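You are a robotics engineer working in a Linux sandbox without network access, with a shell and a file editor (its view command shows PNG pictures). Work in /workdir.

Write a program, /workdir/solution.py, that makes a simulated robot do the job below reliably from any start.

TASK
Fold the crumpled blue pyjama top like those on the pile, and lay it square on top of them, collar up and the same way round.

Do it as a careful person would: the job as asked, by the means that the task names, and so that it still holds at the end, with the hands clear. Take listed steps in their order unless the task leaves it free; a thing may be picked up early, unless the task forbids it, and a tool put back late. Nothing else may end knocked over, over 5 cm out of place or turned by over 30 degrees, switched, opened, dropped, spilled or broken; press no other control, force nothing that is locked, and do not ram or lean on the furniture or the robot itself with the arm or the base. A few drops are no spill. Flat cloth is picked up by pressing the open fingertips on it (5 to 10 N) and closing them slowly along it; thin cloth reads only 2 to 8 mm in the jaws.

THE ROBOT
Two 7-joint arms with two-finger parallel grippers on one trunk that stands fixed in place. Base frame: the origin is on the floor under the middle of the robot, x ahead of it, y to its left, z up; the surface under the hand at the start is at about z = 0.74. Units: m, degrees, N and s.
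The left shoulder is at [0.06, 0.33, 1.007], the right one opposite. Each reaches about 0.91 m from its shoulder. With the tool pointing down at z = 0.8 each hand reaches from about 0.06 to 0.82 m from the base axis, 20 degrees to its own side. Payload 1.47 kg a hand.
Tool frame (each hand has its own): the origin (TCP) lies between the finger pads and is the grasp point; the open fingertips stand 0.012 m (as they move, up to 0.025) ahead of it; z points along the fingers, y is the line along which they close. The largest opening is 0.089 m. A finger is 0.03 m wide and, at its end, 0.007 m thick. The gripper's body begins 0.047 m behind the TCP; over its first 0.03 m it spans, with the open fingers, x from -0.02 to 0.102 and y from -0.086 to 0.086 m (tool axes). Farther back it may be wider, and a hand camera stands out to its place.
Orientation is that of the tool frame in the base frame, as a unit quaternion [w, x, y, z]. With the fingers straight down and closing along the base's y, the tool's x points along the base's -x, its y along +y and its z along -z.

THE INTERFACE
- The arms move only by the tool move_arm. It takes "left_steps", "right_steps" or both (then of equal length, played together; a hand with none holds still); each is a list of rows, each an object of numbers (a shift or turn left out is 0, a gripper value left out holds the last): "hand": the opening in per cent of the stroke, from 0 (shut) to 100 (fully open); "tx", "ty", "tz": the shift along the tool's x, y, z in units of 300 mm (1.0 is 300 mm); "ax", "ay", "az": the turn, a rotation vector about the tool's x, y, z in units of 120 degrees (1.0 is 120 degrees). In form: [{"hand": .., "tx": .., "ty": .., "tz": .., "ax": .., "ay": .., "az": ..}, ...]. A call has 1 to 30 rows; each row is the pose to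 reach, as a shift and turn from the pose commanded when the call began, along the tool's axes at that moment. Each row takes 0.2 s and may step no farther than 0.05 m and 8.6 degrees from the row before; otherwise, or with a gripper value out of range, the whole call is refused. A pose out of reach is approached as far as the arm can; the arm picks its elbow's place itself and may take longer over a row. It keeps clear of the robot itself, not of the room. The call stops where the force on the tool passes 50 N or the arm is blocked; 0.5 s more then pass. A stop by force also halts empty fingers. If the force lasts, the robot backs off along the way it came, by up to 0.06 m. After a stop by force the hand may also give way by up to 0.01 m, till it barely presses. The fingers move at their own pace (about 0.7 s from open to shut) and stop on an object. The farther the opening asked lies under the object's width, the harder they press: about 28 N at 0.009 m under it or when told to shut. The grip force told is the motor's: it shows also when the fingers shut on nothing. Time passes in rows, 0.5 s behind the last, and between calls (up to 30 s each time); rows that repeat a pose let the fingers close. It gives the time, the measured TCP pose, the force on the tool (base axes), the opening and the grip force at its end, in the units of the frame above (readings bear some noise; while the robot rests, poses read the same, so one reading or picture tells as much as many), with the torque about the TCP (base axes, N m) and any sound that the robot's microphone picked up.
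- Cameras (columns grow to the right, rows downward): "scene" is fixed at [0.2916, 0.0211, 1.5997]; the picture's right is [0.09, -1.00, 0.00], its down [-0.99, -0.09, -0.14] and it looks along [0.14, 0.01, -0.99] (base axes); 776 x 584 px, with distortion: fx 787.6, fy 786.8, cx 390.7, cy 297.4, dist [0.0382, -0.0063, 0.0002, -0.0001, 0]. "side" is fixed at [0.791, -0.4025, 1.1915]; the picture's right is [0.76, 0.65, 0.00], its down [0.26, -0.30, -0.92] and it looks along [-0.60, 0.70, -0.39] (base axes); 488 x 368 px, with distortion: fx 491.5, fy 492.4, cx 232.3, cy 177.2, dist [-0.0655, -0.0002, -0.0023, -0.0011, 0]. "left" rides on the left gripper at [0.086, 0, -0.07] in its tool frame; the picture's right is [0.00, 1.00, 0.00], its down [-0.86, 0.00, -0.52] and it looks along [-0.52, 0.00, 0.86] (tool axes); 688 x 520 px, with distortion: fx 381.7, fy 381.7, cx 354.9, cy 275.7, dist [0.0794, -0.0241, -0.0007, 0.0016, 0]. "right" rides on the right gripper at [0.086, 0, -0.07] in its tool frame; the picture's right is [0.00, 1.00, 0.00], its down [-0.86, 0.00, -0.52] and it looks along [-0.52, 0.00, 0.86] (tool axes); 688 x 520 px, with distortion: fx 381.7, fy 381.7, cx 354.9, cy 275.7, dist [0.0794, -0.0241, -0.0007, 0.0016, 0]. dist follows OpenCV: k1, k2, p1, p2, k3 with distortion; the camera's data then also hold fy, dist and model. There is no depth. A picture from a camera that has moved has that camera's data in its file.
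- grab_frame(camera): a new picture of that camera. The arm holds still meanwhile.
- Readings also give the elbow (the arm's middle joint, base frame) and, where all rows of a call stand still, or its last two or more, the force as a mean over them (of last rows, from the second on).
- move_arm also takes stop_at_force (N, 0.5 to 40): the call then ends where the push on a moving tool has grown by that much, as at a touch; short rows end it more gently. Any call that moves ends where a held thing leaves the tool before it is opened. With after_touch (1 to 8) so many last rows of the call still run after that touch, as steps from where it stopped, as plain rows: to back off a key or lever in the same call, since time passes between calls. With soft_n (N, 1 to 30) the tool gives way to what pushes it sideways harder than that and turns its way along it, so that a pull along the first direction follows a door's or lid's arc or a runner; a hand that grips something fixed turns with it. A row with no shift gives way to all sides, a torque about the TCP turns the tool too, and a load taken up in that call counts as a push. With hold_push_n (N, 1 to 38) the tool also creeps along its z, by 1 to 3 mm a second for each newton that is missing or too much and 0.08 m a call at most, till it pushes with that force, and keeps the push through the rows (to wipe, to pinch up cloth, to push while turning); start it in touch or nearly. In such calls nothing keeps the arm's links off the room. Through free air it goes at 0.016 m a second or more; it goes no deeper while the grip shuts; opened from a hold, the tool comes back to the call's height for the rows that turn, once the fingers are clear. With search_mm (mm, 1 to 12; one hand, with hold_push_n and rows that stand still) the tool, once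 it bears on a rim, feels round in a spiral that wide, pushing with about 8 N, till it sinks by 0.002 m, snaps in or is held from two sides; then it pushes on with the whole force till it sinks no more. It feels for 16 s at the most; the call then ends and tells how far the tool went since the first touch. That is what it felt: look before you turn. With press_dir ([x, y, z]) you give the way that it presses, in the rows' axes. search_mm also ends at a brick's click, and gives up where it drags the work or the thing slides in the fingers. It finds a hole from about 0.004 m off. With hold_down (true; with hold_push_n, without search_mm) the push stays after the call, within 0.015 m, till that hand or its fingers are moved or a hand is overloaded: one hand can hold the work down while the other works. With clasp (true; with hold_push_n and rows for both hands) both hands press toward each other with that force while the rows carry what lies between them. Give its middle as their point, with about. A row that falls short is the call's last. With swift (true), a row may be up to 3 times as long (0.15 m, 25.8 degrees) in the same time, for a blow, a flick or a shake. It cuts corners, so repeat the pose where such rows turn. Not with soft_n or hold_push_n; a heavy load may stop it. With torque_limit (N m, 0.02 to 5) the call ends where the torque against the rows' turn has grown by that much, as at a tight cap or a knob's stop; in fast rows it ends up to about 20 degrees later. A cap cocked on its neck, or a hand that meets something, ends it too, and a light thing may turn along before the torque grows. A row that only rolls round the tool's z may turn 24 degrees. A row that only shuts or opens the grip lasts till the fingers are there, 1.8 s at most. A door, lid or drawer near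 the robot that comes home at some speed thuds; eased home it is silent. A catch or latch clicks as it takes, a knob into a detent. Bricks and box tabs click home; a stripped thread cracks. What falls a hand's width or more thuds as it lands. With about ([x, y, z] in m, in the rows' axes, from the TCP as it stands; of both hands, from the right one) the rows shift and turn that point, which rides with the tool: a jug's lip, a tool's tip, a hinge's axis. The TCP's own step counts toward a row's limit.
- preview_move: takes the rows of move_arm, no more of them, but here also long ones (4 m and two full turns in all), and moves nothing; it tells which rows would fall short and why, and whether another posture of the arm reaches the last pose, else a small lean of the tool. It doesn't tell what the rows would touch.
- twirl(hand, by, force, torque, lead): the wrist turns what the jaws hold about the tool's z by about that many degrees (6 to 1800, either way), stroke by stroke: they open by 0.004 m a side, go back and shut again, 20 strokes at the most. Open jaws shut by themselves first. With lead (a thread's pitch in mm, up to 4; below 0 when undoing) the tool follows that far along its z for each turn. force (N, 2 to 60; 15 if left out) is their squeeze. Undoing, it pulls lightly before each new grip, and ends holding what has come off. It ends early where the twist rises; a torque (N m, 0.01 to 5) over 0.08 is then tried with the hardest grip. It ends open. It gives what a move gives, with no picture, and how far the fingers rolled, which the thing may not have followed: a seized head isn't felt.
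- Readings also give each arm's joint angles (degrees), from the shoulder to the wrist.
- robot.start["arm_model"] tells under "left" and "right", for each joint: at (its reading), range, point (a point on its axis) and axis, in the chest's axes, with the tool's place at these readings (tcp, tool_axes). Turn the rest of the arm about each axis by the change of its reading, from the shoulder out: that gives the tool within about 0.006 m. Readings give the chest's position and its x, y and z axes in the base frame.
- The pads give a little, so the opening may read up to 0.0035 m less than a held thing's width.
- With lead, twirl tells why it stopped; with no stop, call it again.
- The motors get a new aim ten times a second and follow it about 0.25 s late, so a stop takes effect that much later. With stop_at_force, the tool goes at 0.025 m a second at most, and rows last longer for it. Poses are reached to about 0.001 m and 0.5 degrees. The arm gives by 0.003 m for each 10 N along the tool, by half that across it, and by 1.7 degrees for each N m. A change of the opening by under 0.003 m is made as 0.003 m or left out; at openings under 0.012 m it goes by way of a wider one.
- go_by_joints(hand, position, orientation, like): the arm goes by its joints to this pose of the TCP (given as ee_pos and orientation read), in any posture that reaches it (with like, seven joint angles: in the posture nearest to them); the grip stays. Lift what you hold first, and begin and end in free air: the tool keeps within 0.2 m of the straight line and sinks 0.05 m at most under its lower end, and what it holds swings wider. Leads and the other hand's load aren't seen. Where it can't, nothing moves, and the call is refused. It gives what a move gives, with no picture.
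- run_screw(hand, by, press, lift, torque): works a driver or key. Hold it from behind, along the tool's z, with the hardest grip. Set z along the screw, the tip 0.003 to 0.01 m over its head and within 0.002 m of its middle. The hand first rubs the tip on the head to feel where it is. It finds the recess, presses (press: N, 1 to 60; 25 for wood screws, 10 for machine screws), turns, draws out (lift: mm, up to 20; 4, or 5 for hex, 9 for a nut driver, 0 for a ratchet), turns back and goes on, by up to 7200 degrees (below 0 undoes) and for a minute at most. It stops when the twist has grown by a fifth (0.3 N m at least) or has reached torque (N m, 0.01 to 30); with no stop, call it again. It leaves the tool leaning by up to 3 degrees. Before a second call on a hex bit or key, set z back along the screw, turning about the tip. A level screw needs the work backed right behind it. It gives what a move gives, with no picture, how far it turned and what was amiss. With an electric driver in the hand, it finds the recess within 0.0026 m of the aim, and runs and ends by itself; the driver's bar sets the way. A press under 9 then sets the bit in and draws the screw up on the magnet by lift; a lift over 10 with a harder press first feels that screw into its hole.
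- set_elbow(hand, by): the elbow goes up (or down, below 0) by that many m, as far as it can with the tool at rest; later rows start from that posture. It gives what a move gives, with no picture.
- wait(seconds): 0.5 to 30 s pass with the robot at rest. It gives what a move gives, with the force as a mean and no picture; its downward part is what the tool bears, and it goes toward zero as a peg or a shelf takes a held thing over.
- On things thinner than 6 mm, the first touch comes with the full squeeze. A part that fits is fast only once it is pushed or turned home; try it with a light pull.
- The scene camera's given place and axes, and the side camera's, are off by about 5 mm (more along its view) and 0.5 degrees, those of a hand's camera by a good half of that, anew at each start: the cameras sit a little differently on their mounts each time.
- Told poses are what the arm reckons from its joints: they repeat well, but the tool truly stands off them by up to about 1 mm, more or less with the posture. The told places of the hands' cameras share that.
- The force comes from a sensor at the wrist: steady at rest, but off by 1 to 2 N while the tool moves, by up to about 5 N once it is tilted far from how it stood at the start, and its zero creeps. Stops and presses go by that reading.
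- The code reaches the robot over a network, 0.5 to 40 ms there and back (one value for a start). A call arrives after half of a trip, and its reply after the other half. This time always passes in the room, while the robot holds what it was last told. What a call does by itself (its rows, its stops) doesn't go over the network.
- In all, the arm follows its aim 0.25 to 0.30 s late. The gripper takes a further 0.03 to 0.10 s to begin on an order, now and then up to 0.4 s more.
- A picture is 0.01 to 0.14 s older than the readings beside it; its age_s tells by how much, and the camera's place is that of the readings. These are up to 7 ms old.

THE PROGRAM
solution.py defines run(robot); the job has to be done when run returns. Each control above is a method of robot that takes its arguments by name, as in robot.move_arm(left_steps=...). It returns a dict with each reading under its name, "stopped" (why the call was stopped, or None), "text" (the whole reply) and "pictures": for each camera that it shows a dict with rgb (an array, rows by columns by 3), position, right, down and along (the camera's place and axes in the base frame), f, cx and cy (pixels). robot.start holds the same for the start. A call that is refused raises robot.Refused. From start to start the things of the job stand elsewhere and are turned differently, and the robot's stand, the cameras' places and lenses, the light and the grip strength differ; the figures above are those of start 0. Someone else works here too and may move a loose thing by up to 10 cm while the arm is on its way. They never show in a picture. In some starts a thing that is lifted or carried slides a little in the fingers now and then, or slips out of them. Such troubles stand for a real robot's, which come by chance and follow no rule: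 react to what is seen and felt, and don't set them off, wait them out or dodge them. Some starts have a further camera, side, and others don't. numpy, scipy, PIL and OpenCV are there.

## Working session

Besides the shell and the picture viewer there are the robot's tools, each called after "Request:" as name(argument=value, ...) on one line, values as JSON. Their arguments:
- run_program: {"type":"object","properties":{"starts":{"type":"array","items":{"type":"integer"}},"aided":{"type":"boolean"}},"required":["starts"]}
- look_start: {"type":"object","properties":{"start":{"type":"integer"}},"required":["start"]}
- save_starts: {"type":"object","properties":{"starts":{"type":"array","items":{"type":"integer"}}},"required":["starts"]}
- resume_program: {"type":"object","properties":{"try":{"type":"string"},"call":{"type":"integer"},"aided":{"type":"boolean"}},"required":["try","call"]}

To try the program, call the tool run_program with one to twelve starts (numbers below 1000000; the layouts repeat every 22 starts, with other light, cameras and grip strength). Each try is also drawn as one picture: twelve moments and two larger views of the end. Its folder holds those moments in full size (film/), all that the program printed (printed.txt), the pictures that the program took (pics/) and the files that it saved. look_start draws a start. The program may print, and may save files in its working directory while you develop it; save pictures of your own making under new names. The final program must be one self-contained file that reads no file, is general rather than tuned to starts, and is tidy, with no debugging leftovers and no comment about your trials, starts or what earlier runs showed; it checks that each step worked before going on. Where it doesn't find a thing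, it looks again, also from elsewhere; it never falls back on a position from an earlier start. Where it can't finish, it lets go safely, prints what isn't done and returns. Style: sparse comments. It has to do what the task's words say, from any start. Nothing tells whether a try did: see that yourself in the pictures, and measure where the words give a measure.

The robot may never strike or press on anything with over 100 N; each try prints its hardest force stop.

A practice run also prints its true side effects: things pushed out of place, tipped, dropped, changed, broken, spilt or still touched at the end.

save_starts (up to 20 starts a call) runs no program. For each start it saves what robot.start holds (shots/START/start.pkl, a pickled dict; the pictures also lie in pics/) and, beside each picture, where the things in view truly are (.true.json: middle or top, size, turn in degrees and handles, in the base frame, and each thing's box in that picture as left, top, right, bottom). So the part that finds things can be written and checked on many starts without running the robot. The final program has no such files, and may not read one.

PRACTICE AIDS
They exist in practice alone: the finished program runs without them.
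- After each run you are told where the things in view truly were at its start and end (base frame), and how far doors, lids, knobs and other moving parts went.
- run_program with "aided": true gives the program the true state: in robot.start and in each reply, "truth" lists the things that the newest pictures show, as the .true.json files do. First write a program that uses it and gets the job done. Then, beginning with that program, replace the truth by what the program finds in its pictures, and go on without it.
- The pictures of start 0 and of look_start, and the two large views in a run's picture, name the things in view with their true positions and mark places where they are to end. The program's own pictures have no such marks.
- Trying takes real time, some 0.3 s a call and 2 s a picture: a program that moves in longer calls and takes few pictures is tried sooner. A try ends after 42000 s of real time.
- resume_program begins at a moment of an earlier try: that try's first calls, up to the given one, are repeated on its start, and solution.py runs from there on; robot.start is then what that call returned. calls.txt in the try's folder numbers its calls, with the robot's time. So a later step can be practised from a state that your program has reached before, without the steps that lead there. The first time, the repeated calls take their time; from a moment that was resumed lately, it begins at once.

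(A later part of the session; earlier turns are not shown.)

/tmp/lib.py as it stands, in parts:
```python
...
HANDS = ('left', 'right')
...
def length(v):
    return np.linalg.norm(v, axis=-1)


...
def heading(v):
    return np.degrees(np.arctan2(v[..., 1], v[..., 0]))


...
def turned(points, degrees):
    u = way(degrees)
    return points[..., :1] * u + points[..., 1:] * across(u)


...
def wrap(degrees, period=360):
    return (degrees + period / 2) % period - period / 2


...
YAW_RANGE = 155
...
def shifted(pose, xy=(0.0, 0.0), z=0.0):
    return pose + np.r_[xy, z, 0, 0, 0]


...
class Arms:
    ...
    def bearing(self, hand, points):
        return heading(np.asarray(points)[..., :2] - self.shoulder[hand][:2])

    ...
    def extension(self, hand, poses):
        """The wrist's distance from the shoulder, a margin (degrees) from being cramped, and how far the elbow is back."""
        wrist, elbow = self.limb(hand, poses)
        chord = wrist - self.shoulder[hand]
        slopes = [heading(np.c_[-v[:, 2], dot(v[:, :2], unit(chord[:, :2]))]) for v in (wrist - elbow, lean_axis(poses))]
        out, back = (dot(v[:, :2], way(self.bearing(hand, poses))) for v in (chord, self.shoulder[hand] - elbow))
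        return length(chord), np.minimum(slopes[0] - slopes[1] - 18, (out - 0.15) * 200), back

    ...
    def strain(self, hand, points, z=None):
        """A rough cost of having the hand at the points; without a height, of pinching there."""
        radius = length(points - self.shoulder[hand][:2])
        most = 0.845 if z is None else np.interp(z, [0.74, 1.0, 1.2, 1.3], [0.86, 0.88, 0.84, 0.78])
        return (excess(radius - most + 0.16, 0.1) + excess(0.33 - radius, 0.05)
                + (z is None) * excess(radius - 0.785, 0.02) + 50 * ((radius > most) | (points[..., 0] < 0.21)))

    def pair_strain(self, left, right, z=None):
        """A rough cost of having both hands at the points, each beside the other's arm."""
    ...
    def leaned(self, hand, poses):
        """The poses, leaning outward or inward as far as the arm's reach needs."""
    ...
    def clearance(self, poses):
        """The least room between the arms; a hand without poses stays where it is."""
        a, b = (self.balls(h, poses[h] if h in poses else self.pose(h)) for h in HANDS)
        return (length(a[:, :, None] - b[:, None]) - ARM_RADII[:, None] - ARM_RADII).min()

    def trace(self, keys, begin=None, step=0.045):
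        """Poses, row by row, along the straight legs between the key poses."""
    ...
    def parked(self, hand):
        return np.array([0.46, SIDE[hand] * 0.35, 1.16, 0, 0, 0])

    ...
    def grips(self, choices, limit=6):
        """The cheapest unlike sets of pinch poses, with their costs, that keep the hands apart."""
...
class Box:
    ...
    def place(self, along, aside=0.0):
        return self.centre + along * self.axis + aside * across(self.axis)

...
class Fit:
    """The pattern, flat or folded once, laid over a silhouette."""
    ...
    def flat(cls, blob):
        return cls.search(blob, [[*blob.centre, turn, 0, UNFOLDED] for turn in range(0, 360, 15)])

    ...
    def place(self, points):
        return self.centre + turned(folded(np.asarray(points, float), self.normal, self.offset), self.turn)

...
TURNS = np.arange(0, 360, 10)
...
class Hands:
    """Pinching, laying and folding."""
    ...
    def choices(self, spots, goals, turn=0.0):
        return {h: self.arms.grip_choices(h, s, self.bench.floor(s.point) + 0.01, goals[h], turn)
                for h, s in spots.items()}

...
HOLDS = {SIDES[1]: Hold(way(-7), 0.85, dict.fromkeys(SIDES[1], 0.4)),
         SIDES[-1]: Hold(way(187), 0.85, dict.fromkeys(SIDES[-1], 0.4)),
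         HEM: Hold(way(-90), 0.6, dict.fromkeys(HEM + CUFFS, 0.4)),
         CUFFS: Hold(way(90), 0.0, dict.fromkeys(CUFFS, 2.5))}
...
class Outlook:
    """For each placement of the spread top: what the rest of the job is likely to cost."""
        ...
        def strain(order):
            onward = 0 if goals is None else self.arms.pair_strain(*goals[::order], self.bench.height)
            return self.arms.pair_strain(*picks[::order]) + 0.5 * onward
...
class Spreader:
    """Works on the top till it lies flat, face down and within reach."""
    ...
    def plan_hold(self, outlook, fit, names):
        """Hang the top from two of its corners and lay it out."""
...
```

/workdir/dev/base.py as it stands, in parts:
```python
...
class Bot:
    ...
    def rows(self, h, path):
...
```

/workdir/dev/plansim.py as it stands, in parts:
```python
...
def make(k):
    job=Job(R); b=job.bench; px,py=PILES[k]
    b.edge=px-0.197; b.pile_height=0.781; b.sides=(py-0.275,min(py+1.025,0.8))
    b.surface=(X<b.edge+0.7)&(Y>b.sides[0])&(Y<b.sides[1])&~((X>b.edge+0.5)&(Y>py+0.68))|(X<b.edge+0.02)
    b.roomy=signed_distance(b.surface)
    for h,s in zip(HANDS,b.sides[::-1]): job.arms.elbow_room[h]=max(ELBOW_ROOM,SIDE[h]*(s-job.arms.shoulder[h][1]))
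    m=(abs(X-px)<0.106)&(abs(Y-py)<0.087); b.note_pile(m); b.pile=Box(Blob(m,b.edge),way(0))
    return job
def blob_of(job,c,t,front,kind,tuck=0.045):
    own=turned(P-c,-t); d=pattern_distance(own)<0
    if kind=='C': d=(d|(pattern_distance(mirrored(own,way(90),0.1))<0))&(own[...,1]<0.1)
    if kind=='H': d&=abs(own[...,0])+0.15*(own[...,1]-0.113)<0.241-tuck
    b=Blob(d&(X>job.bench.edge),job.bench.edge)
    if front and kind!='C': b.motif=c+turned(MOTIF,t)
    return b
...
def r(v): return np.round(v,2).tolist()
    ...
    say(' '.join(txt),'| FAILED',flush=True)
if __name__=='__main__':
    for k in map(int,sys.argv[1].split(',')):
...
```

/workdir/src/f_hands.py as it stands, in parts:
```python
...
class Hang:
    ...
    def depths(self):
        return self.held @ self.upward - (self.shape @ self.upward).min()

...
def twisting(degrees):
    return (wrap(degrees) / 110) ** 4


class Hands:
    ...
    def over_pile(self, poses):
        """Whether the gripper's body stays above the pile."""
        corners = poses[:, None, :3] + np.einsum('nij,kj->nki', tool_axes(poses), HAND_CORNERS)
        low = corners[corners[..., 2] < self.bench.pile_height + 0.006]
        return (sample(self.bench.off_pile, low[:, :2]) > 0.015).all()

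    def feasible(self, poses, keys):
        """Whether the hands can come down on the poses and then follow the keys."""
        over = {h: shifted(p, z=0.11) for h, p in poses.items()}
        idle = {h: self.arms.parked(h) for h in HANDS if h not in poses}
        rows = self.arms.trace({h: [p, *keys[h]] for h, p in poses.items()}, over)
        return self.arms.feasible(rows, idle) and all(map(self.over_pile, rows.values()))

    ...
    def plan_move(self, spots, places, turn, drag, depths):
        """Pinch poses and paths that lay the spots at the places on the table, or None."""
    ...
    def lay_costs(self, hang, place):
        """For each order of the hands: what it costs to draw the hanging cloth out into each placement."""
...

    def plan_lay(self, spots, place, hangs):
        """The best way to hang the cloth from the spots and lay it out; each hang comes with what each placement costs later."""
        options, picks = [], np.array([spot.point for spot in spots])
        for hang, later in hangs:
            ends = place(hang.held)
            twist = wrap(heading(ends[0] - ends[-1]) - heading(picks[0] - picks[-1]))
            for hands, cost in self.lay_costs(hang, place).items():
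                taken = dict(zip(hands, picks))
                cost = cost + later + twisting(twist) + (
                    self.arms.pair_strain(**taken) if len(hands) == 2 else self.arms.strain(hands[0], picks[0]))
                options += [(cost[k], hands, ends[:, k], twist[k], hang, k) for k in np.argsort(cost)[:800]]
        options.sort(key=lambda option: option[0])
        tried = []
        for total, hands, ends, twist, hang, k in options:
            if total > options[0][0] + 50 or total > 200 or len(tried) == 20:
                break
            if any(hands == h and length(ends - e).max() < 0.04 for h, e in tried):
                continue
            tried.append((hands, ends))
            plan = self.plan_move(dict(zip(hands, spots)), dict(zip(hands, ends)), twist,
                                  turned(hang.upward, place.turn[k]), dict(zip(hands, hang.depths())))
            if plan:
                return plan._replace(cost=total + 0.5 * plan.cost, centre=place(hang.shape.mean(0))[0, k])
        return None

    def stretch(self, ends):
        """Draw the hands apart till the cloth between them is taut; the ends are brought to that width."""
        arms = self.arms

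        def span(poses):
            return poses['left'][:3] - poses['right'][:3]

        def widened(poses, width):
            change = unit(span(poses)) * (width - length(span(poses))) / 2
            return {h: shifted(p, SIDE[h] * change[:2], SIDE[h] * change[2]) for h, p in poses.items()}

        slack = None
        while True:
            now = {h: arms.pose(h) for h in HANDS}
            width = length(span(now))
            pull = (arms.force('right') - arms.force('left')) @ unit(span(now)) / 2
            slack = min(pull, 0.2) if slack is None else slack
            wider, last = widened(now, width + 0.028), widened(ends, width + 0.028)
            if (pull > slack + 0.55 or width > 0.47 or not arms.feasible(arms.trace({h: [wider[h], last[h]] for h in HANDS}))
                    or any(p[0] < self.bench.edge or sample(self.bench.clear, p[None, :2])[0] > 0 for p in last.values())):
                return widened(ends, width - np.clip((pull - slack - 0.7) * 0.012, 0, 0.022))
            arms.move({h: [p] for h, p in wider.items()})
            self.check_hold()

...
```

```bash
cd /workdir; cat > /tmp/d1.py <<'E'
import sys; sys.path.insert(0,'/workdir/dev')
from plansim import *
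import lib, cProfile, pstats
job=make(1); sp=job.spreader; b=job.bench
t0=time.time(); o=Outlook(job.arms,b,job.hands); print('outlook',time.time()-t0,len(o.place.turn))
c,t=np.array([0.58,0.26]),60
bl=blob_of(job,c,t,True,'H'); t0=time.time(); fit=Fit.flat(bl); print('fit',time.time()-t0,fit.turn,fit.centre)
inner=Hands.plan_move
def pm(self,spots,places,turn,drag,depths):
    p=inner(self,spots,places,turn,drag,depths)
    n=len(self.arms.grips(self.choices(spots,places,turn)))
    print('     try',{h:(r(s.point),r(places[h])) for h,s in spots.items()},f'turn {turn:.0f} drag {heading(drag):.0f} grips {n}',p and round(p.cost,1)); return p
Hands.plan_move=pm
for names in HOLDS:
    t0=time.time(); p=sp.plan_hold(o,fit,names); print(names,p and round(p.cost,1),time.time()-t0)
k=np.argsort(o.folding)[:12]; print([(r(o.place.centre[i]),int(o.place.turn[i]+90)%360,round(o.folding[i],1)) for i in k])
print({int(t+90)%360:round(v,1) for t,v in zip(TURNS,o.folding.reshape(-1,36).min(0).tolist())})
E
python /tmp/d1.py 2>&1 | cut -c1-900
```

```text
outlook 1.2084605693817139 19188
fit 0.11714887619018555 59.96790405655468 [0.57989346 0.26013614]
     try {'right': ([0.82, 0.29], [0.74, 0.06]), 'left': ([0.59, 0.46], [0.84, 0.33])} turn -72 drag -17 grips 0 None
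     try {'right': ([0.82, 0.29], [0.74, 0.08]), 'left': ([0.59, 0.46], [0.79, 0.36])} turn -62 drag -7 grips 0 None
     try {'right': ([0.82, 0.29], [0.68, 0.08]), 'left': ([0.59, 0.46], [0.78, 0.35])} turn -72 drag -17 grips 0 None
     try {'right': ([0.82, 0.29], [0.73, 0.12]), 'left': ([0.59, 0.46], [0.78, 0.4])} turn -62 drag -7 grips 0 None
     try {'right': ([0.82, 0.29], [0.74, 0.1]), 'left': ([0.59, 0.46], [0.84, 0.37])} turn -72 drag -17 grips 0 None
     try {'right': ([0.82, 0.29], [0.68, 0.12]), 'left': ([0.59, 0.46], [0.78, 0.39])} turn -72 drag -17 grips 0 None
     try {'right': ([0.82, 0.29], [0.71, 0.16]), 'left': ([0.59, 0.46], [0.76, 0.44])} turn -62 drag -7 grips 0 None
     try {'right': ([0.82, 0.29], [0.72, 0.04]), 'left': ([0.59, 0.46], [0.86, 0.3])} turn -82 drag -27 grips 0 None
     try {'right': ([0.82, 0.29], [0.74, 0.14]), 'left': ([0.59, 0.46], [0.84, 0.41])} turn -72 drag -17 grips 0 None
     try {'right': ([0.82, 0.29], [0.67, 0.06]), 'left': ([0.59, 0.46], [0.82, 0.32])} turn -82 drag -27 grips 0 None
     try {'right': ([0.82, 0.29], [0.66, 0.16]), 'left': ([0.59, 0.46], [0.76, 0.43])} turn -72 drag -17 grips 0 None
     try {'right': ([0.82, 0.29], [0.68, 0.06]), 'left': ([0.59, 0.46], [0.87, 0.28])} turn -92 drag -37 grips 0 None
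     try {'right': ([0.82, 0.29], [0.71, 0.18]), 'left': ([0.59, 0.46], [0.81, 0.45])} turn -72 drag -17 grips 0 None
     try {'right': ([0.82, 0.29], [0.69, 0.1]), 'left': ([0.59, 0.46], [0.83, 0.36])} turn -82 drag -27 grips 0 None
     try {'right': ([0.82, 0.29], [0.68, 0.12]), 'left': ([0.59, 0.46], [0.73, 0.4])} turn -62 drag -7 grips 0 None
     try {'right': ([0.82, 0.29], [0.79, 0.08]), 'left': ([0.59, 0.46], [0.84, 0.36])} turn -62 drag -7 grips 0 None
     try {'right': ([0.82, 0.29], [0.68, 0.08]), 'left': ([0.59, 0.46], [0.73, 0.36])} turn -62 drag -7 grips 0 None
     try {'right': ([0.82, 0.29], [0.76, 0.16]), 'left': ([0.59, 0.46], [0.81, 0.44])} turn -62 drag -7 grips 0 None
     try {'right': ([0.82, 0.29], [0.78, 0.06]), 'left': ([0.59, 0.46], [0.88, 0.33])} turn -72 drag -17 grips 0 None
     try {'right': ([0.82, 0.29], [0.79, 0.12]), 'left': ([0.59, 0.46], [0.84, 0.4])} turn -62 drag -7 grips 0 None
(('hem', 1), ('cuff', 1)) None 0.5428500175476074
     try {'right': ([0.68, 0.05], [0.66, 0.08]), 'left': ([0.4, 0.16], [0.76, 0.35])} turn -87 drag -17 grips 6 None
     try {'right': ([0.68, 0.05], [0.71, 0.08]), 'left': ([0.4, 0.16], [0.76, 0.36])} turn -77 drag -7 grips 6 1.2
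(('hem', -1), ('cuff', -1)) 47.2 0.8127317428588867
     try {'left': ([0.82, 0.29], [0.87, 0.26]), 'right': ([0.68, 0.05], [0.74, 0.04])} turn -0 drag -30 grips 6 0.9
(('hem', 1), ('hem', -1)) 51.3 0.5427885055541992
     try {'left': ([0.59, 0.46], [0.58, 0.49]), 'right': ([0.4, 0.16], [0.4, 0.18])} turn 2 drag 150 grips 6 0.6
(('cuff', 1), ('cuff', -1)) 82.9 0.5208022594451904
[([0.57, 0.12], 80, np.float64(2.8)), ([0.57, 0.14], 80, np.float64(2.8)), ([0.57, 0.14], 70, np.float64(3.0)), ([0.55, 0.12], 80, np.float64(3.0)), ([0.55, 0.14], 80, np.float64(3.0)), ([0.55, 0.16], 80, np.float64(3.1)), ([0.58, 0.12], 80, np.float64(3.2)), ([0.6, 0.12], 80, np.float64(3.7)), ([0.6, 0.12], 100, np.float64(4.1)), ([0.58, 0.2], 70, np.float64(4.2)), ([0.57, 0.18], 80, np.float64(4.2)), ([0.57, 0.2], 80, np.float64(4.2))]
{90: 4.3, 100: 4.1, 110: 5.6, 120: 11.0, 130: 11.0, 140: 10.6, 150: 11.6, 160: 13.7, 170: 18.5, 180: 20.0, 190: 23.3, 200: 21.7, 210: 16.8, 220: 16.7, 230: 18.2, 240: 15.0, 250: 13.7, 260: 10.6, 270: 10.9, 280: 10.2, 290: 12.9, 300: 12.3, 310: 11.4, 320: 9.8, 330: 9.4, 340: 9.5, 350: 10.0, 0: 12.1, 10: 17.7, 20: 17.3, 30: 12.3, 40: 8.8, 50: 6.9, 60: 4.7, 70: 3.0, 80: 2.8}
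```

```bash
cd /workdir; cat >> dev/plansim.py <<'E'
E
python - <<'E'
s=open('/workdir/dev/plansim.py').read()
s=s.replace("if __name__=='__main__':","""WHY=collections.Counter()
def explain():
    inner=Hands.plan_move; feas=Hands.feasible
    def fe(self,poses,keys):
        ok=feas(self,poses,keys)
        if not ok:
            over={h:shifted(p,z=0.11) for h,p in poses.items()}; rows=self.arms.trace({h:[p,*keys[h]] for h,p in poses.items()},over); n=len(next(iter(rows.values())))
            for h,p in rows.items():
                sp,mg,_=self.arms.extension(h,p); yaw=abs(p[:,3]-self.arms.bearing(h,p))
                for name,bad in (('span',sp>=0.638),('cramp',mg<=0),('yaw',yaw>=YAW_RANGE)):
                    if bad.any(): WHY[f'{h[0]} {name} z{p[bad][0,2]:.1f}']+=1
                if not self.over_pile(p): WHY[h[0]+' pile']+=1
            idle={h:self.arms.parked(h) for h in HANDS if h not in poses}
            if self.arms.clearance({**idle,**rows})<=0.012:
                i=int(np.argmin([self.arms.clearance({**idle,**{h:p[i:i+1] for h,p in rows.items()}}) for i in range(n)])); WHY[f'clash {i/n:.1f}']+=1
        return ok
    def pm(self,spots,places,turn,drag,depths):
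        WHY.clear(); p=inner(self,spots,places,turn,drag,depths)
        if WHY or p: print('     try',{h[0]:(r(s.point),r(places[h])) for h,s in spots.items()},f'turn {turn:.0f} drag {heading(drag):.0f}',p and round(float(p.cost),1),dict(WHY))
        return p
    Hands.plan_move=pm; Hands.feasible=fe
    ph=Spreader.plan_hold
    def hold(self,o,fit,names):
        p=ph(self,o,fit,names); print('  hold',names,p and round(float(p.cost),1)); return p
    Spreader.plan_hold=hold
if __name__=='__main__':
    if os.environ.get('WHY'): explain()""")
open('/workdir/dev/plansim.py','w').write(s)
E
WHY=1 timeout 100 python dev/plansim.py 1 2>&1 | cut -c1-220 | head -50
```

```text
     try {'r': ([0.42, 0.09], [0.69, 0.05]), 'l': ([0.66, 0.43], [0.69, 0.51])} turn 35 drag -0 0.6 {}
     try {'r': ([0.4, 0.14], [0.66, 0.08]), 'l': ([0.68, 0.06], [0.79, 0.35])} turn 82 drag -17 None {'clash 0.0': 12}
     try {'r': ([0.4, 0.14], [0.73, 0.08]), 'l': ([0.68, 0.06], [0.81, 0.37])} turn 92 drag -7 None {'clash 0.0': 10, 'clash 0.1': 2}
     try {'r': ([0.4, 0.14], [0.66, 0.12]), 'l': ([0.68, 0.06], [0.79, 0.39])} turn 82 drag -17 None {'clash 0.0': 11, 'clash 0.1': 1}
     try {'r': ([0.4, 0.14], [0.71, 0.12]), 'l': ([0.68, 0.06], [0.79, 0.41])} turn 92 drag -7 None {'clash 0.0': 10, 'clash 0.1': 2}
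     try {'r': ([0.4, 0.14], [0.71, 0.06]), 'l': ([0.68, 0.06], [0.84, 0.33])} turn 82 drag -17 None {'clash 0.0': 11, 'clash 0.1': 1}
     try {'r': ([0.4, 0.14], [0.71, 0.12]), 'l': ([0.68, 0.06], [0.84, 0.39])} turn 82 drag -17 None {'clash 0.0': 11, 'clash 0.1': 1}
     try {'r': ([0.4, 0.14], [0.7, 0.16]), 'l': ([0.68, 0.06], [0.78, 0.45])} turn 92 drag -7 None {'clash 0.0': 11, 'clash 0.1': 1}
     try {'r': ([0.4, 0.14], [0.66, 0.08]), 'l': ([0.68, 0.06], [0.83, 0.33])} turn 72 drag -27 None {'clash 0.0': 10, 'clash 0.2': 2}
     try {'r': ([0.4, 0.14], [0.69, 0.16]), 'l': ([0.68, 0.06], [0.82, 0.43])} turn 82 drag -17 None {'clash 0.0': 10, 'clash 0.1': 2}
     try {'r': ([0.4, 0.14], [0.69, 0.04]), 'l': ([0.68, 0.06], [0.86, 0.29])} turn 72 drag -27 None {'clash 0.0': 10, 'clash 0.2': 1, 'clash 0.1': 1}
     try {'r': ([0.4, 0.14], [0.77, 0.06]), 'l': ([0.68, 0.06], [0.85, 0.35])} turn 92 drag -7 None {'clash 0.0': 10, 'clash 0.1': 2}
     try {'r': ([0.4, 0.14], [0.7, 0.1]), 'l': ([0.68, 0.06], [0.87, 0.35])} turn 72 drag -27 None {'clash 0.0': 10, 'clash 0.1': 2}
     try {'r': ([0.4, 0.14], [0.66, 0.12]), 'l': ([0.68, 0.06], [0.83, 0.37])} turn 72 drag -27 None {'clash 0.0': 10, 'clash 0.1': 2}
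     try {'r': ([0.4, 0.14], [0.68, 0.2]), 'l': ([0.68, 0.06], [0.76, 0.49])} turn 92 drag -7 None {'clash 0.0': 12}
     try {'r': ([0.4, 0.14], [0.76, 0.12]), 'l': ([0.68, 0.06], [0.84, 0.41])} turn 92 drag -7 None {'clash 0.0': 10, 'clash 0.1': 2}
     try {'r': ([0.4, 0.14], [0.74, 0.16]), 'l': ([0.68, 0.06], [0.82, 0.45])} turn 92 drag -7 None {'clash 0.0': 11, 'clash 0.1': 1}
     try {'r': ([0.4, 0.14], [0.72, 0.02]), 'l': ([0.68, 0.06], [0.85, 0.29])} turn 82 drag -17 None {'clash 0.0': 10, 'clash 0.1': 2}
     try {'r': ([0.4, 0.14], [0.71, 0.12]), 'l': ([0.68, 0.06], [0.74, 0.42])} turn 102 drag 3 None {'clash 0.0': 10, 'clash 0.1': 2}
     try {'r': ([0.4, 0.14], [0.75, 0.1]), 'l': ([0.68, 0.06], [0.88, 0.37])} turn 82 drag -17 None {'clash 0.0': 10, 'clash 0.1': 2}
     try {'r': ([0.4, 0.14], [0.71, 0.04]), 'l': ([0.68, 0.06], [0.79, 0.33])} turn 92 drag -7 None {'clash 0.0': 10, 'clash 0.1': 2}
  hold (('hem', 1), ('cuff', 1)) None
     try {'r': ([0.4, 0.42], [0.68, 0.08]), 'l': ([0.68, 0.5], [0.8, 0.35])} turn 50 drag -17 3.5 {}
  hold (('hem', -1), ('cuff', -1)) 92.0
     try {'r': ([0.4, 0.14], [0.68, 0.05]), 'l': ([0.4, 0.42], [0.81, 0.28])} turn -30 drag -30 0.4 {}
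  hold (('hem', 1), ('hem', -1)) 49.5
     try {'r': ([0.68, 0.06], [0.69, 0.09]), 'l': ([0.68, 0.5], [0.69, 0.5])} turn -0 drag -0 0.1 {}
  hold (('cuff', 1), ('cuff', -1)) 101.1
  hold (('hem', 1), ('cuff', 1)) None
     try {'r': ([0.68, 0.05], [0.66, 0.08]), 'l': ([0.4, 0.16], [0.76, 0.35])} turn -87 drag -17 None {'r span z0.8': 12, 'r yaw z1.2': 4, 'l yaw z1.2': 4}
     try {'r': ([0.68, 0.05], [0.71, 0.08]), 'l': ([0.4, 0.16], [0.76, 0.36])} turn -77 drag -7 None {'r span z0.8': 12}
     try {'r': ([0.68, 0.05], [0.66, 0.12]), 'l': ([0.4, 0.16], [0.76, 0.39])} turn -87 drag -17 None {'r span z0.8': 12, 'r yaw z1.2': 2, 'l yaw z1.2': 2}
     try {'r': ([0.68, 0.05], [0.71, 0.12]), 'l': ([0.4, 0.16], [0.76, 0.4])} turn -77 drag -7 None {'r span z0.8': 12, 'r yaw z1.2': 6, 'l yaw z1.2': 4}
     try {'r': ([0.68, 0.05], [0.71, 0.1]), 'l': ([0.4, 0.16], [0.81, 0.37])} turn -87 drag -17 None {'r span z0.8': 12, 'r yaw z1.2': 4, 'l yaw z1.2': 4}
     try {'r': ([0.68, 0.05], [0.69, 0.04]), 'l': ([0.4, 0.16], [0.79, 0.31])} turn -87 drag -17 None {'r span z0.8': 12, 'r yaw z1.2': 4, 'l yaw z1.2': 4}
     try {'r': ([0.68, 0.05], [0.66, 0.08]), 'l': ([0.4, 0.16], [0.8, 0.34])} turn -97 drag -27 None {'l yaw z1.2': 8, 'r span z0.8': 12, 'r yaw z1.2': 2}
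     try {'r': ([0.68, 0.05], [0.7, 0.16]), 'l': ([0.4, 0.16], [0.75, 0.44])} turn -77 drag -7 None {'r span z0.8': 12, 'r yaw z1.2': 4, 'l yaw z1.2': 4}
     try {'r': ([0.68, 0.05], [0.74, 0.06]), 'l': ([0.4, 0.16], [0.84, 0.33])} turn -87 drag -17 None {'r span z0.8': 12, 'r yaw z1.2': 4, 'l yaw z1.2': 4}
     try {'r': ([0.68, 0.05], [0.76, 0.08]), 'l': ([0.4, 0.16], [0.81, 0.36])} turn -77 drag -7 None {'r span z0.8': 12}
     try {'r': ([0.68, 0.05], [0.66, 0.12]), 'l': ([0.4, 0.16], [0.8, 0.38])} turn -97 drag -27 None {'l yaw z1.2': 4, 'r span z0.8': 12, 'r yaw z1.2': 4}
     try {'r': ([0.68, 0.05], [0.7, 0.08]), 'l': ([0.4, 0.16], [0.85, 0.34])} turn -97 drag -27 None {'r span z0.8': 12, 'r yaw z1.2': 2, 'l yaw z1.2': 2}
     try {'r': ([0.68, 0.05], [0.71, 0.14]), 'l': ([0.4, 0.16], [0.81, 0.41])} turn -87 drag -17 None {'r span z0.8': 12, 'r yaw z1.2': 2, 'l yaw z1.2': 2}
     try {'r': ([0.68, 0.05], [0.74, 0.04]), 'l': ([0.4, 0.16], [0.79, 0.32])} turn -77 drag -7 None {'r span z0.8': 12}
     try {'r': ([0.68, 0.05], [0.71, 0.12]), 'l': ([0.4, 0.16], [0.71, 0.41])} turn -67 drag 3 None {'r span z0.8': 12}
     try {'r': ([0.68, 0.05], [0.7, 0.04]), 'l': ([0.4, 0.16], [0.75, 0.32])} turn -77 drag -7 None {'r span z0.8': 12}
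     try {'r': ([0.68, 0.05], [0.63, 0.08]), 'l': ([0.4, 0.16], [0.82, 0.3])} turn -107 drag -37 None {'l yaw z1.2': 4, 'r span z0.8': 12, 'r yaw z1.2': 4}
     try {'r': ([0.68, 0.05], [0.68, 0.2]), 'l': ([0.4, 0.16], [0.73, 0.48])} turn -77 drag -7 None {'r span z0.8': 12, 'r yaw z1.2': 4, 'l yaw z1.2': 4}
     try {'r': ([0.68, 0.05], [0.75, 0.1]), 'l': ([0.4, 0.16], [0.85, 0.37])} turn -87 drag -17 None {'r span z0.8': 12, 'r yaw z1.2': 4, 'l yaw z1.2': 4}
     try {'r': ([0.68, 0.05], [0.72, 0.04]), 'l': ([0.4, 0.16], [0.86, 0.3])} turn -97 drag -27 None {'r span z0.8': 12, 'r yaw z1.2': 2, 'l yaw z1.2': 2}
  hold (('hem', -1), ('cuff', -1)) None
```

```bash
cd /workdir; cat > dev/ed.py <<'E'
def sub(f, a, b):
    s=open('/workdir/src/'+f).read(); assert s.count(a)==1,(f,a,s.count(a)); open('/workdir/src/'+f,'w').write(s.replace(a,b))
def between(f, a, b, new):
    s=open('/workdir/src/'+f).read(); i=s.index(a); j=s.index(b,i) if b else len(s); open('/workdir/src/'+f,'w').write(s[:i]+new+s[j:])
E
PYTHONPATH=dev python - <<'E'
from ed import *
f='f_hands.py'
sub(f,"over = {h: shifted(p, z=0.11) for h, p in poses.items()}","over = {h: self.arms.leaned(h, shifted(p, z=0.11))[0] for h, p in poses.items()}")
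between(f,"    def plan_lay(","    def stretch(",'''    def plan_lay(self, spots, place, hangs):
        """The best way to hang the cloth from the spots and lay it out; each hang comes with what each placement costs later."""
        options, picks = [], np.array([spot.point for spot in spots])
        for hang, later in hangs:
            ends = place(hang.held)
            twist = wrap(heading(ends[0] - ends[-1]) - heading(picks[0] - picks[-1]))
            for hands, cost in self.lay_costs(hang, place).items():
                cost = cost + later + twisting(twist) + (
                    self.arms.pair_strain(**dict(zip(hands, picks))) if len(hands) == 2 else self.arms.strain(*hands, *picks))
                for _ in range(8):
                    k = np.argmin(cost)
                    options.append((cost[k], hands, hang, k, twist[k]))
                    cost = np.where(length(ends - ends[:, k:k + 1]).max(0) < 0.035, np.inf, cost)
        for cost, hands, hang, k, twist in sorted(options, key=lambda option: option[0]):
            plan = cost < 200 and self.plan_move(dict(zip(hands, spots)), dict(zip(hands, place(hang.held)[:, k])), twist,
                                                 turned(hang.upward, place.turn[k]), dict(zip(hands, hang.depths())))
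            if plan:
                return plan._replace(cost=cost + 0.5 * plan.cost, centre=place(hang.shape.mean(0))[0, k])
        return None

''')
E
./build.sh /tmp/lib.py; (python dev/plansim.py 1,12,7,9,0,4 > /tmp/o1 2>&1 &  python dev/plansim.py 14,11,16,21,3,5 > /tmp/o2 2>&1; wait); cat /tmp/o1 /tmp/o2 | sed 's/np.float64//g'
```

```text
L1 f0 C[0.59, 0.28]@-0 -49-> Hfu[0.58, 0.26]@150 -52-> Sdn[0.55, 0.28]@80 | side 0.7 side 0.4 half 6.8 pull 0.18 carry right 0.3
L1 f1 C[0.59, 0.28]@-0 -49-> Hdn[0.58, 0.26]@150 | side ONE [(0.1), (0.3)] side 1.0 half 4.7 pull 0.00 carry left 0.5
L12 f0 C[0.73, 0.28]@-0 -110-> Hfu[0.69, 0.24]@150 -96-> Sdn[0.64, 0.2]@90 | side 4.7 side 0.8 half 9.4 pull 0.06 carry right 0.3
L12 f1 C[0.73, 0.28]@-0 -110-> Hdn[0.69, 0.24]@150 -100-> Sfu[0.7, 0.24]@80 -68-> Sdn[0.65, 0.2]@90 | side 6.5 side 0.8 half 12.5 pull 0.06 carry right 0.3
L7 f0 C[0.64, 0.14]@-0 -52-> Hfu[0.63, 0.18]@150 -54-> Sdn[0.59, 0.18]@80 | side 1.8 side 0.6 half 5.2 pull 0.12 carry right 0.5
L7 f1 C[0.64, 0.14]@-0 -52-> Hdn[0.63, 0.18]@150 | side ONE [(0.1), (1.2)] side 0.9 half 6.9 pull 0.00 carry right 1.3
L9 f0 C[0.66, -0.08]@10 -52-> Hfu[0.63, -0.18]@-150 -53-> Sdn[0.59, -0.1]@-80 | side 0.7 side 2.5 half 3.9 pull 0.06 carry right 0.1
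L9 f1 C[0.66, -0.08]@10 -52-> Hdn[0.63, -0.18]@-150 | side 0.9 side ONE [(0.1), (1.2)] half 9.0 pull 0.00 carry right 0.3
L0 f0 C[0.6, 0.04]@-20 -30-> Hdn[0.51, 0.02]@20 | side 1.1 side 0.2 half 2.6 pull 0.00 carry left 0.8
L0 f1 C[0.6, 0.04]@-20 -30-> Hfu[0.51, 0.02]@20 -39-> Sdn[0.52, 0.15]@60 | side 0.6 side 0.3 half 4.0 pull 0.06 carry right 1.7
L4 f0 C[0.62, 0.04]@-0 -42-> Hdn[0.6, 0.12]@-10 | side 0.6 side ONE [(0.0), (0.0)] half 2.5 pull 0.00 carry right 0.6
L4 f1 C[0.62, 0.04]@-0 -42-> Hfu[0.6, 0.12]@-10 -53-> Sdn[0.57, 0.02]@-90 -37-> Sdn[0.55, 0.02]@-80 | side 0.6 side 1.9 half 1.4 pull 0.00 carry right 0.6
L14 f0 C[0.64, 0.24]@-0 -53-> Hfu[0.63, 0.22]@150 -54-> Sdn[0.59, 0.24]@80 | side 1.6 side 0.5 half 6.1 pull 0.12 carry right 0.4
L14 f1 C[0.64, 0.24]@-0 -53-> Hdn[0.63, 0.22]@150 | side ONE [(0.1), (1.2)] side 1.3 half 14.7 pull 0.00 carry left 0.5
L11 f0 C[0.64, 0.28]@-0 -58-> Hfu[0.63, 0.26]@150 -57-> Sdn[0.59, 0.3]@80 | side 1.7 side 0.4 half 7.0 pull 0.12 carry right 0.4
L11 f1 C[0.64, 0.28]@-0 -58-> Hdn[0.63, 0.26]@150 | side ONE [(0.1), (1.1)] side 2.0 half 8.3 pull 0.00 carry left 0.6
L16 f0 C[0.64, 0.0]@-0 -52-> Hfu[0.62, 0.16]@160 -55-> Sdn[0.59, 0.1]@80 | side 2.5 side 0.7 half 3.9 pull 0.06 carry right 0.7
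L16 f1 C[0.64, 0.0]@-0 -52-> Hdn[0.62, 0.16]@160 | side ONE [(0.0), (0.8)] side 1.1 half 9.0 pull 0.00 carry right 1.2
L21 f0 C[0.62, -0.04]@10 -41-> Hdn[0.6, -0.12]@10 | side ONE [(0.0), (0.0)] side 0.6 half 2.5 pull 0.00 carry right 0.5
L21 f1 C[0.62, -0.04]@10 -41-> Hfu[0.6, -0.12]@10 -51-> Sdn[0.58, 0.04]@100 -36-> Sdn[0.55, -0.02]@80 | side 2.3 side 0.6 half 1.4 pull 0.00 carry right 0.7
L3 f0 C[0.58, 0.02]@-20 -28-> Hdn[0.48, 0.04]@30 | side 0.6 side 0.2 half 2.6 pull 0.00 carry left 3.7
L3 f1 C[0.58, 0.02]@-20 -28-> Hfu[0.48, 0.04]@30 -38-> Sdn[0.49, 0.13]@50 | side 0.4 side 0.3 half 2.6 pull 0.00 carry right 4.8
L5 f0 C[0.62, 0.1]@-10 -43-> Hdn[0.6, 0.12]@-10 | side 0.6 side ONE [(0.0), (0.0)] half 2.5 pull 0.00 carry left 0.6
L5 f1 C[0.62, 0.1]@-10 -43-> Hfu[0.6, 0.12]@-10 -55-> Sdn[0.57, 0.1]@80 | side 1.9 side 0.7 half 2.4 pull 0.00 carry right 0.6
```

```bash
cd /workdir; ls src; wc -l src/*; grep -n 'spy_on' dev/debug.py | cut -c1-120; cat src/h_job.py
```

```text
a_head.py
b_arms.py
c_sight.py
d_shirt.py
e_eyes.py
f_hands.py
g_spread.py
h_job.py
   68 src/a_head.py
  278 src/b_arms.py
  222 src/c_sight.py
  135 src/d_shirt.py
  177 src/e_eyes.py
  349 src/f_hands.py
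  220 src/g_spread.py
  175 src/h_job.py
 1624 total
67:def spy_on(cls, name, after=None, before=None):
124:spy_on(Bench, 'find', _found)
125:spy_on(Bench, 'survey', _surveyed)
126:spy_on(Fit, '__init__', _fitted)
127:spy_on(Box, '__init__', _boxed)
128:spy_on(Hands, 'lay', before=_planned)
129:spy_on(Hands, 'fold', before=_planned)
130:spy_on(Spreader, 'untangle', lambda self, out, blob: (_LAST.pop('fit', None), _LAST.update(kind=out[0])))
131:spy_on(Spreader, 'plan_hold', lambda self, out, fit, names, patience: note('   hold', names, 'front', round(float(fi
132:spy_on(Spreader, 'ready', lambda self, out, fit, misses: note('READY', out, 'misses', misses, 'corners', r3(fit.miss
134:spy_on(Hands, 'set_down', before=lambda self: note('SET DOWN', _traceback.format_exc().strip().split('\n')[-1]))
135:spy_on(Job, 'shape_fault', lambda self, out, b: note('   shape fault', r3(out, 2)))
136:spy_on(Job, 'place_fault', lambda self, out, t: note('   place fault', r3(out, 2), 'off', r3(self.bench.pile.own(t.c
139:spy_on(Spreader, 'corner_spot', lambda self, out, fit, name, up: _LAST.setdefault('flaws', {}).update({name: round(f

# ---------------------------------------------------------------- folding and stacking

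LAST_FRESH_START = 32
SIZE_MARGIN = np.array([0.012, 0.008])
SIDE_BULGE, END_BULGE = 0.009, 0.007
TAPER = np.array([-0.022, 0.005])
FOLD_GRIP = 0.017


class Job:
    def __init__(self, robot):
        self.arms = Arms(robot)
        self.bench = Bench(robot, self.arms)
        self.hands = Hands(self.arms, self.bench)
        self.spreader = Spreader(self.arms, self.bench, self.hands)

    def size(self):
        """The length and width to fold to; the pile's rounded edges make it look a little smaller."""
        return np.array([self.bench.pile.length, self.bench.pile.width]) + SIZE_MARGIN

    def leeway(self):
        """A factor on the limits that grows as the steps run out."""
        return np.interp(self.hands.pinches, [14, LAST_FRESH_START], [1.0, 1.3])

    def flap_spots(self, fit, origin, normal, least):
        """Spots at the cuff and the hem corner of a side, as far as they still lie beyond the crease."""
        blob, lengthwise = fit.blob, way(fit.turn + 90)
        beyond, along = (blob.outline - origin) @ normal, fit.own(blob.outline)[:, 1]
        spots = []
        sleeve, hem = (beyond > least) & (along > 0), (beyond > least) & (along < -0.08)
        if sleeve.any():
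            tip = blob.outline[sleeve][np.argmax((beyond + 0.15 * along)[sleeve])]
            spots.append(spot_inside(blob, tip, unit(-normal - 0.4 * lengthwise), normal, care=0.6))
        if hem.any():
            tip = blob.outline[hem][np.argmax((beyond - 0.7 * along)[hem])]
            spots.append(spot_inside(blob, tip + 0.018 * lengthwise, -normal, inset=EDGE_INSET, care=0.6))
        return spots

    def fold_side(self, fit, side, half_widths, height):
        """Fold one side over, with both hands or corner by corner; the half widths are those at hem and shoulder."""
        for tries in range(5):
            origin, upper = fit.place(np.c_[side * half_widths, [HEM_LINE, COLLAR_LINE]])
            normal = -side * across(unit(upper - origin))
            spots = self.flap_spots(fit, origin, normal, 0.035 if tries else 0.02)
            if not spots:
                return fit
            plans = (self.hands.plan_fold(some, origin + SIDE_BULGE * normal, normal, height)
                     for some in [spots] + [[spot] for spot in spots])
            plan = next((plan for plan in plans if plan and (plan.cost < 10 or len(plan.spots) == 1)), None)
            if not plan:
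                raise Trouble('a side is out of reach')
            self.hands.attempt(self.hands.fold, plan)
            fit = fit.followed(self.bench.look(0.008), origin, normal)
            if fit.error > 0.7:
                raise Trouble('the top has lost its shape')
        raise Trouble('a side does not stay folded')

    def fold_sides(self, fit):
        """Fold both sides in, a little farther at the hem so that the lower half will lie hidden."""
        half_widths = (self.size()[1] + TAPER) / 2
        side = 1 if way(fit.turn)[0] < 0 else -1
        fit = self.fold_side(fit, side, half_widths, 0.012)
        crease, _ = fit.blob.edge(fit.place([0, 0.09]), side * way(fit.turn), 0.16)
        short = np.clip(np.interp(0.09, [HEM_LINE, COLLAR_LINE], half_widths) - abs(fit.own(crease)[0]), -0.016, 0.016)
        fit = self.fold_side(fit, -side, half_widths + 0.5 * short, 0.017)
        return Box(fit.blob, way(fit.turn + 90))

    def plan_half(self, hem, axis, width, crease):
        """Both hands turn the hem up, after drawing the strip hemward if they couldn't reach the collar else."""
        spots = [Spot(hem + EDGE_INSET * axis + aside * across(axis), axis, axis, care=1.0, thickness=0.008)
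                 for aside in (width / 2 - 0.017, 0.017 - width / 2)]
        plans = []
        for pull in PULLS:
            corners = crease - pull * axis + np.outer([0.09, -0.09], across(axis))
            plan = self.hands.plan_fold(spots, crease, -axis, 0.024, pull)
            if plan and sample(self.bench.clear, corners).max() < 0 and corners[:, 0].min() > self.bench.edge + 0.02:
                plans.append(plan._replace(cost=plan.cost + pulling(pull) + self.bench.crease_strain(corners)))
        return min(plans, key=lambda plan: plan.cost, default=None)

    def foldable(self, fit):
        return self.plan_half(fit.place([0, HEM_LINE]), way(fit.turn + 90), self.size()[1] + TAPER[0],
                              fit.place([0, COLLAR_LINE + END_BULGE - self.size()[0]])) is not None

    def check_strip(self, strip):
        sides = [strip.blob.edge(strip.place(0.1), s * across(strip.axis), 0.14)[0] for s in (1, -1)]
        misfit = max(abs(length(sides[0] - sides[1]) + 0.004 - self.size()[1]) / 0.021, strip.spill / 0.024,
                     abs(strip.length - COLLAR_LINE + HEM_LINE) / 0.05, (1 - strip.fill) / 0.13)
        if misfit > self.leeway() and self.hands.pinches < LAST_FRESH_START:
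            raise Trouble('the sides are not folded to the width of the pile')

    def fold_in_half(self, strip):
        for _ in range(3):
            self.check_strip(strip)
            upper = max(self.size()[0], strip.length / 2 + 0.012) - END_BULGE
            (left, _), (right, _) = (strip.blob.edge(strip.place(0.04 - strip.length / 2), s * across(strip.axis), 0.05)
                                     for s in (1, -1))
            hem = strip.place(-strip.length / 2, strip.own((left + right) / 2)[1])
            plan = self.plan_half(hem, strip.axis, length(left - right), strip.place(strip.length / 2 - upper))
            if not plan:
                raise Trouble('the hem is out of reach')
            self.hands.attempt(self.hands.fold, plan)
            strip = Box(self.bench.look(0.014), strip.axis)
            if strip.length < 0.3:
                return strip
        raise Trouble('the hem does not stay folded')

    def plan_carry(self, bundle, aim):
        """Take the bundle by its folded edge, let it hang and lay it on the pile with the printed half up."""
        pile = self.bench.pile
        spot = Spot(bundle.place(0.006 - bundle.length / 2), bundle.axis, bundle.axis,
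                    care=5, thickness=0.012, opening=0.05, roll=24)
        axis = way(heading(pile.axis) + aim[2])
        place = pile.place(*aim[:2]) + (FOLD_GRIP - bundle.length / 2) * axis
        turn = wrap(heading(axis) - heading(bundle.axis) + 180 * (bundle.blob.motif is None))
        plans = [self.hands.plan_carry(hand, spot, place, some, -axis, bundle.length - 0.03)
                 for hand in HANDS for some in (turn, turn - math.copysign(360, turn))]
        if not any(plans):
            raise Trouble('the folded top is out of reach')
        return min(filter(None, plans), key=lambda plan: plan.cost)

    def shape_fault(self, bundle):
        """How far the bundle is from a neat one of the pile's size; the limit is 1."""
        return max(abs([bundle.length, bundle.width] - self.size()).max() / 0.021,
                   bundle.spill / 0.012, (1 - bundle.fill) / 0.13)

    def place_fault(self, top):
        """How far the top is from lying square on the pile, front up and collar to collar; the limit is 1."""
        if top.blob.motif is None:
            return np.inf
        pile, half = self.bench.pile, self.size() / 2
        motif = top.own(top.blob.motif) - [top.length / 2 - COLLAR_LINE + MOTIF[1], 0]
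        return max((abs(pile.own(top.blob.outline)) - half).max() / 0.012,
                   (half - abs(pile.own(top.corners()))).max() / 0.018,
                   abs(wrap(heading(top.axis) - heading(pile.axis))) / 6, abs(motif).max() / 0.028)

    def stack(self, bundle):
        bench, aim = self.bench, np.zeros(3)
        bench.measure_pile(bench.pile.centre)
        for tries in range(5):
            if self.shape_fault(bundle) > 1.8 - 0.3 * min(tries, 2) and self.hands.pinches < LAST_FRESH_START:
                break
            laid = self.hands.attempt(self.hands.lay, self.plan_carry(bundle, aim))
            if not laid and bundle.blob.motif is None:
                bundle = Box(bench.look(0.014), bundle.axis)
                continue
            bundle = bench.look_on_pile()
            if max(self.shape_fault(bundle), self.place_fault(bundle)) < max(self.leeway(), 1 + 0.07 * tries):
                return
            if bundle.blob.motif is None:
                break
            off = np.r_[bench.pile.own(bundle.centre), wrap(heading(bundle.axis) - heading(bench.pile.axis))]
            aim -= laid * 0.5 * np.clip(off, [-0.02, -0.015, -6], [0.02, 0.015, 6])
        raise Trouble('the top does not lie neatly on the pile')

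    def run(self):
        self.bench.survey()
        for _ in range(8):
            try:
                return self.stack(self.fold_in_half(self.fold_sides(self.spreader.spread(self.foldable))))
            except Trouble as trouble:
                reason = trouble
                self.hands.set_down()
            if self.hands.pinches >= LAST_FRESH_START:
                break
        raise GiveUp(reason)


def run(robot):
    job = Job(robot)
    try:
        job.run()
    except (GiveUp, Trouble, robot.Refused) as reason:
        job.hands.set_down()
        print('The top is not folded and stacked:', reason)
```

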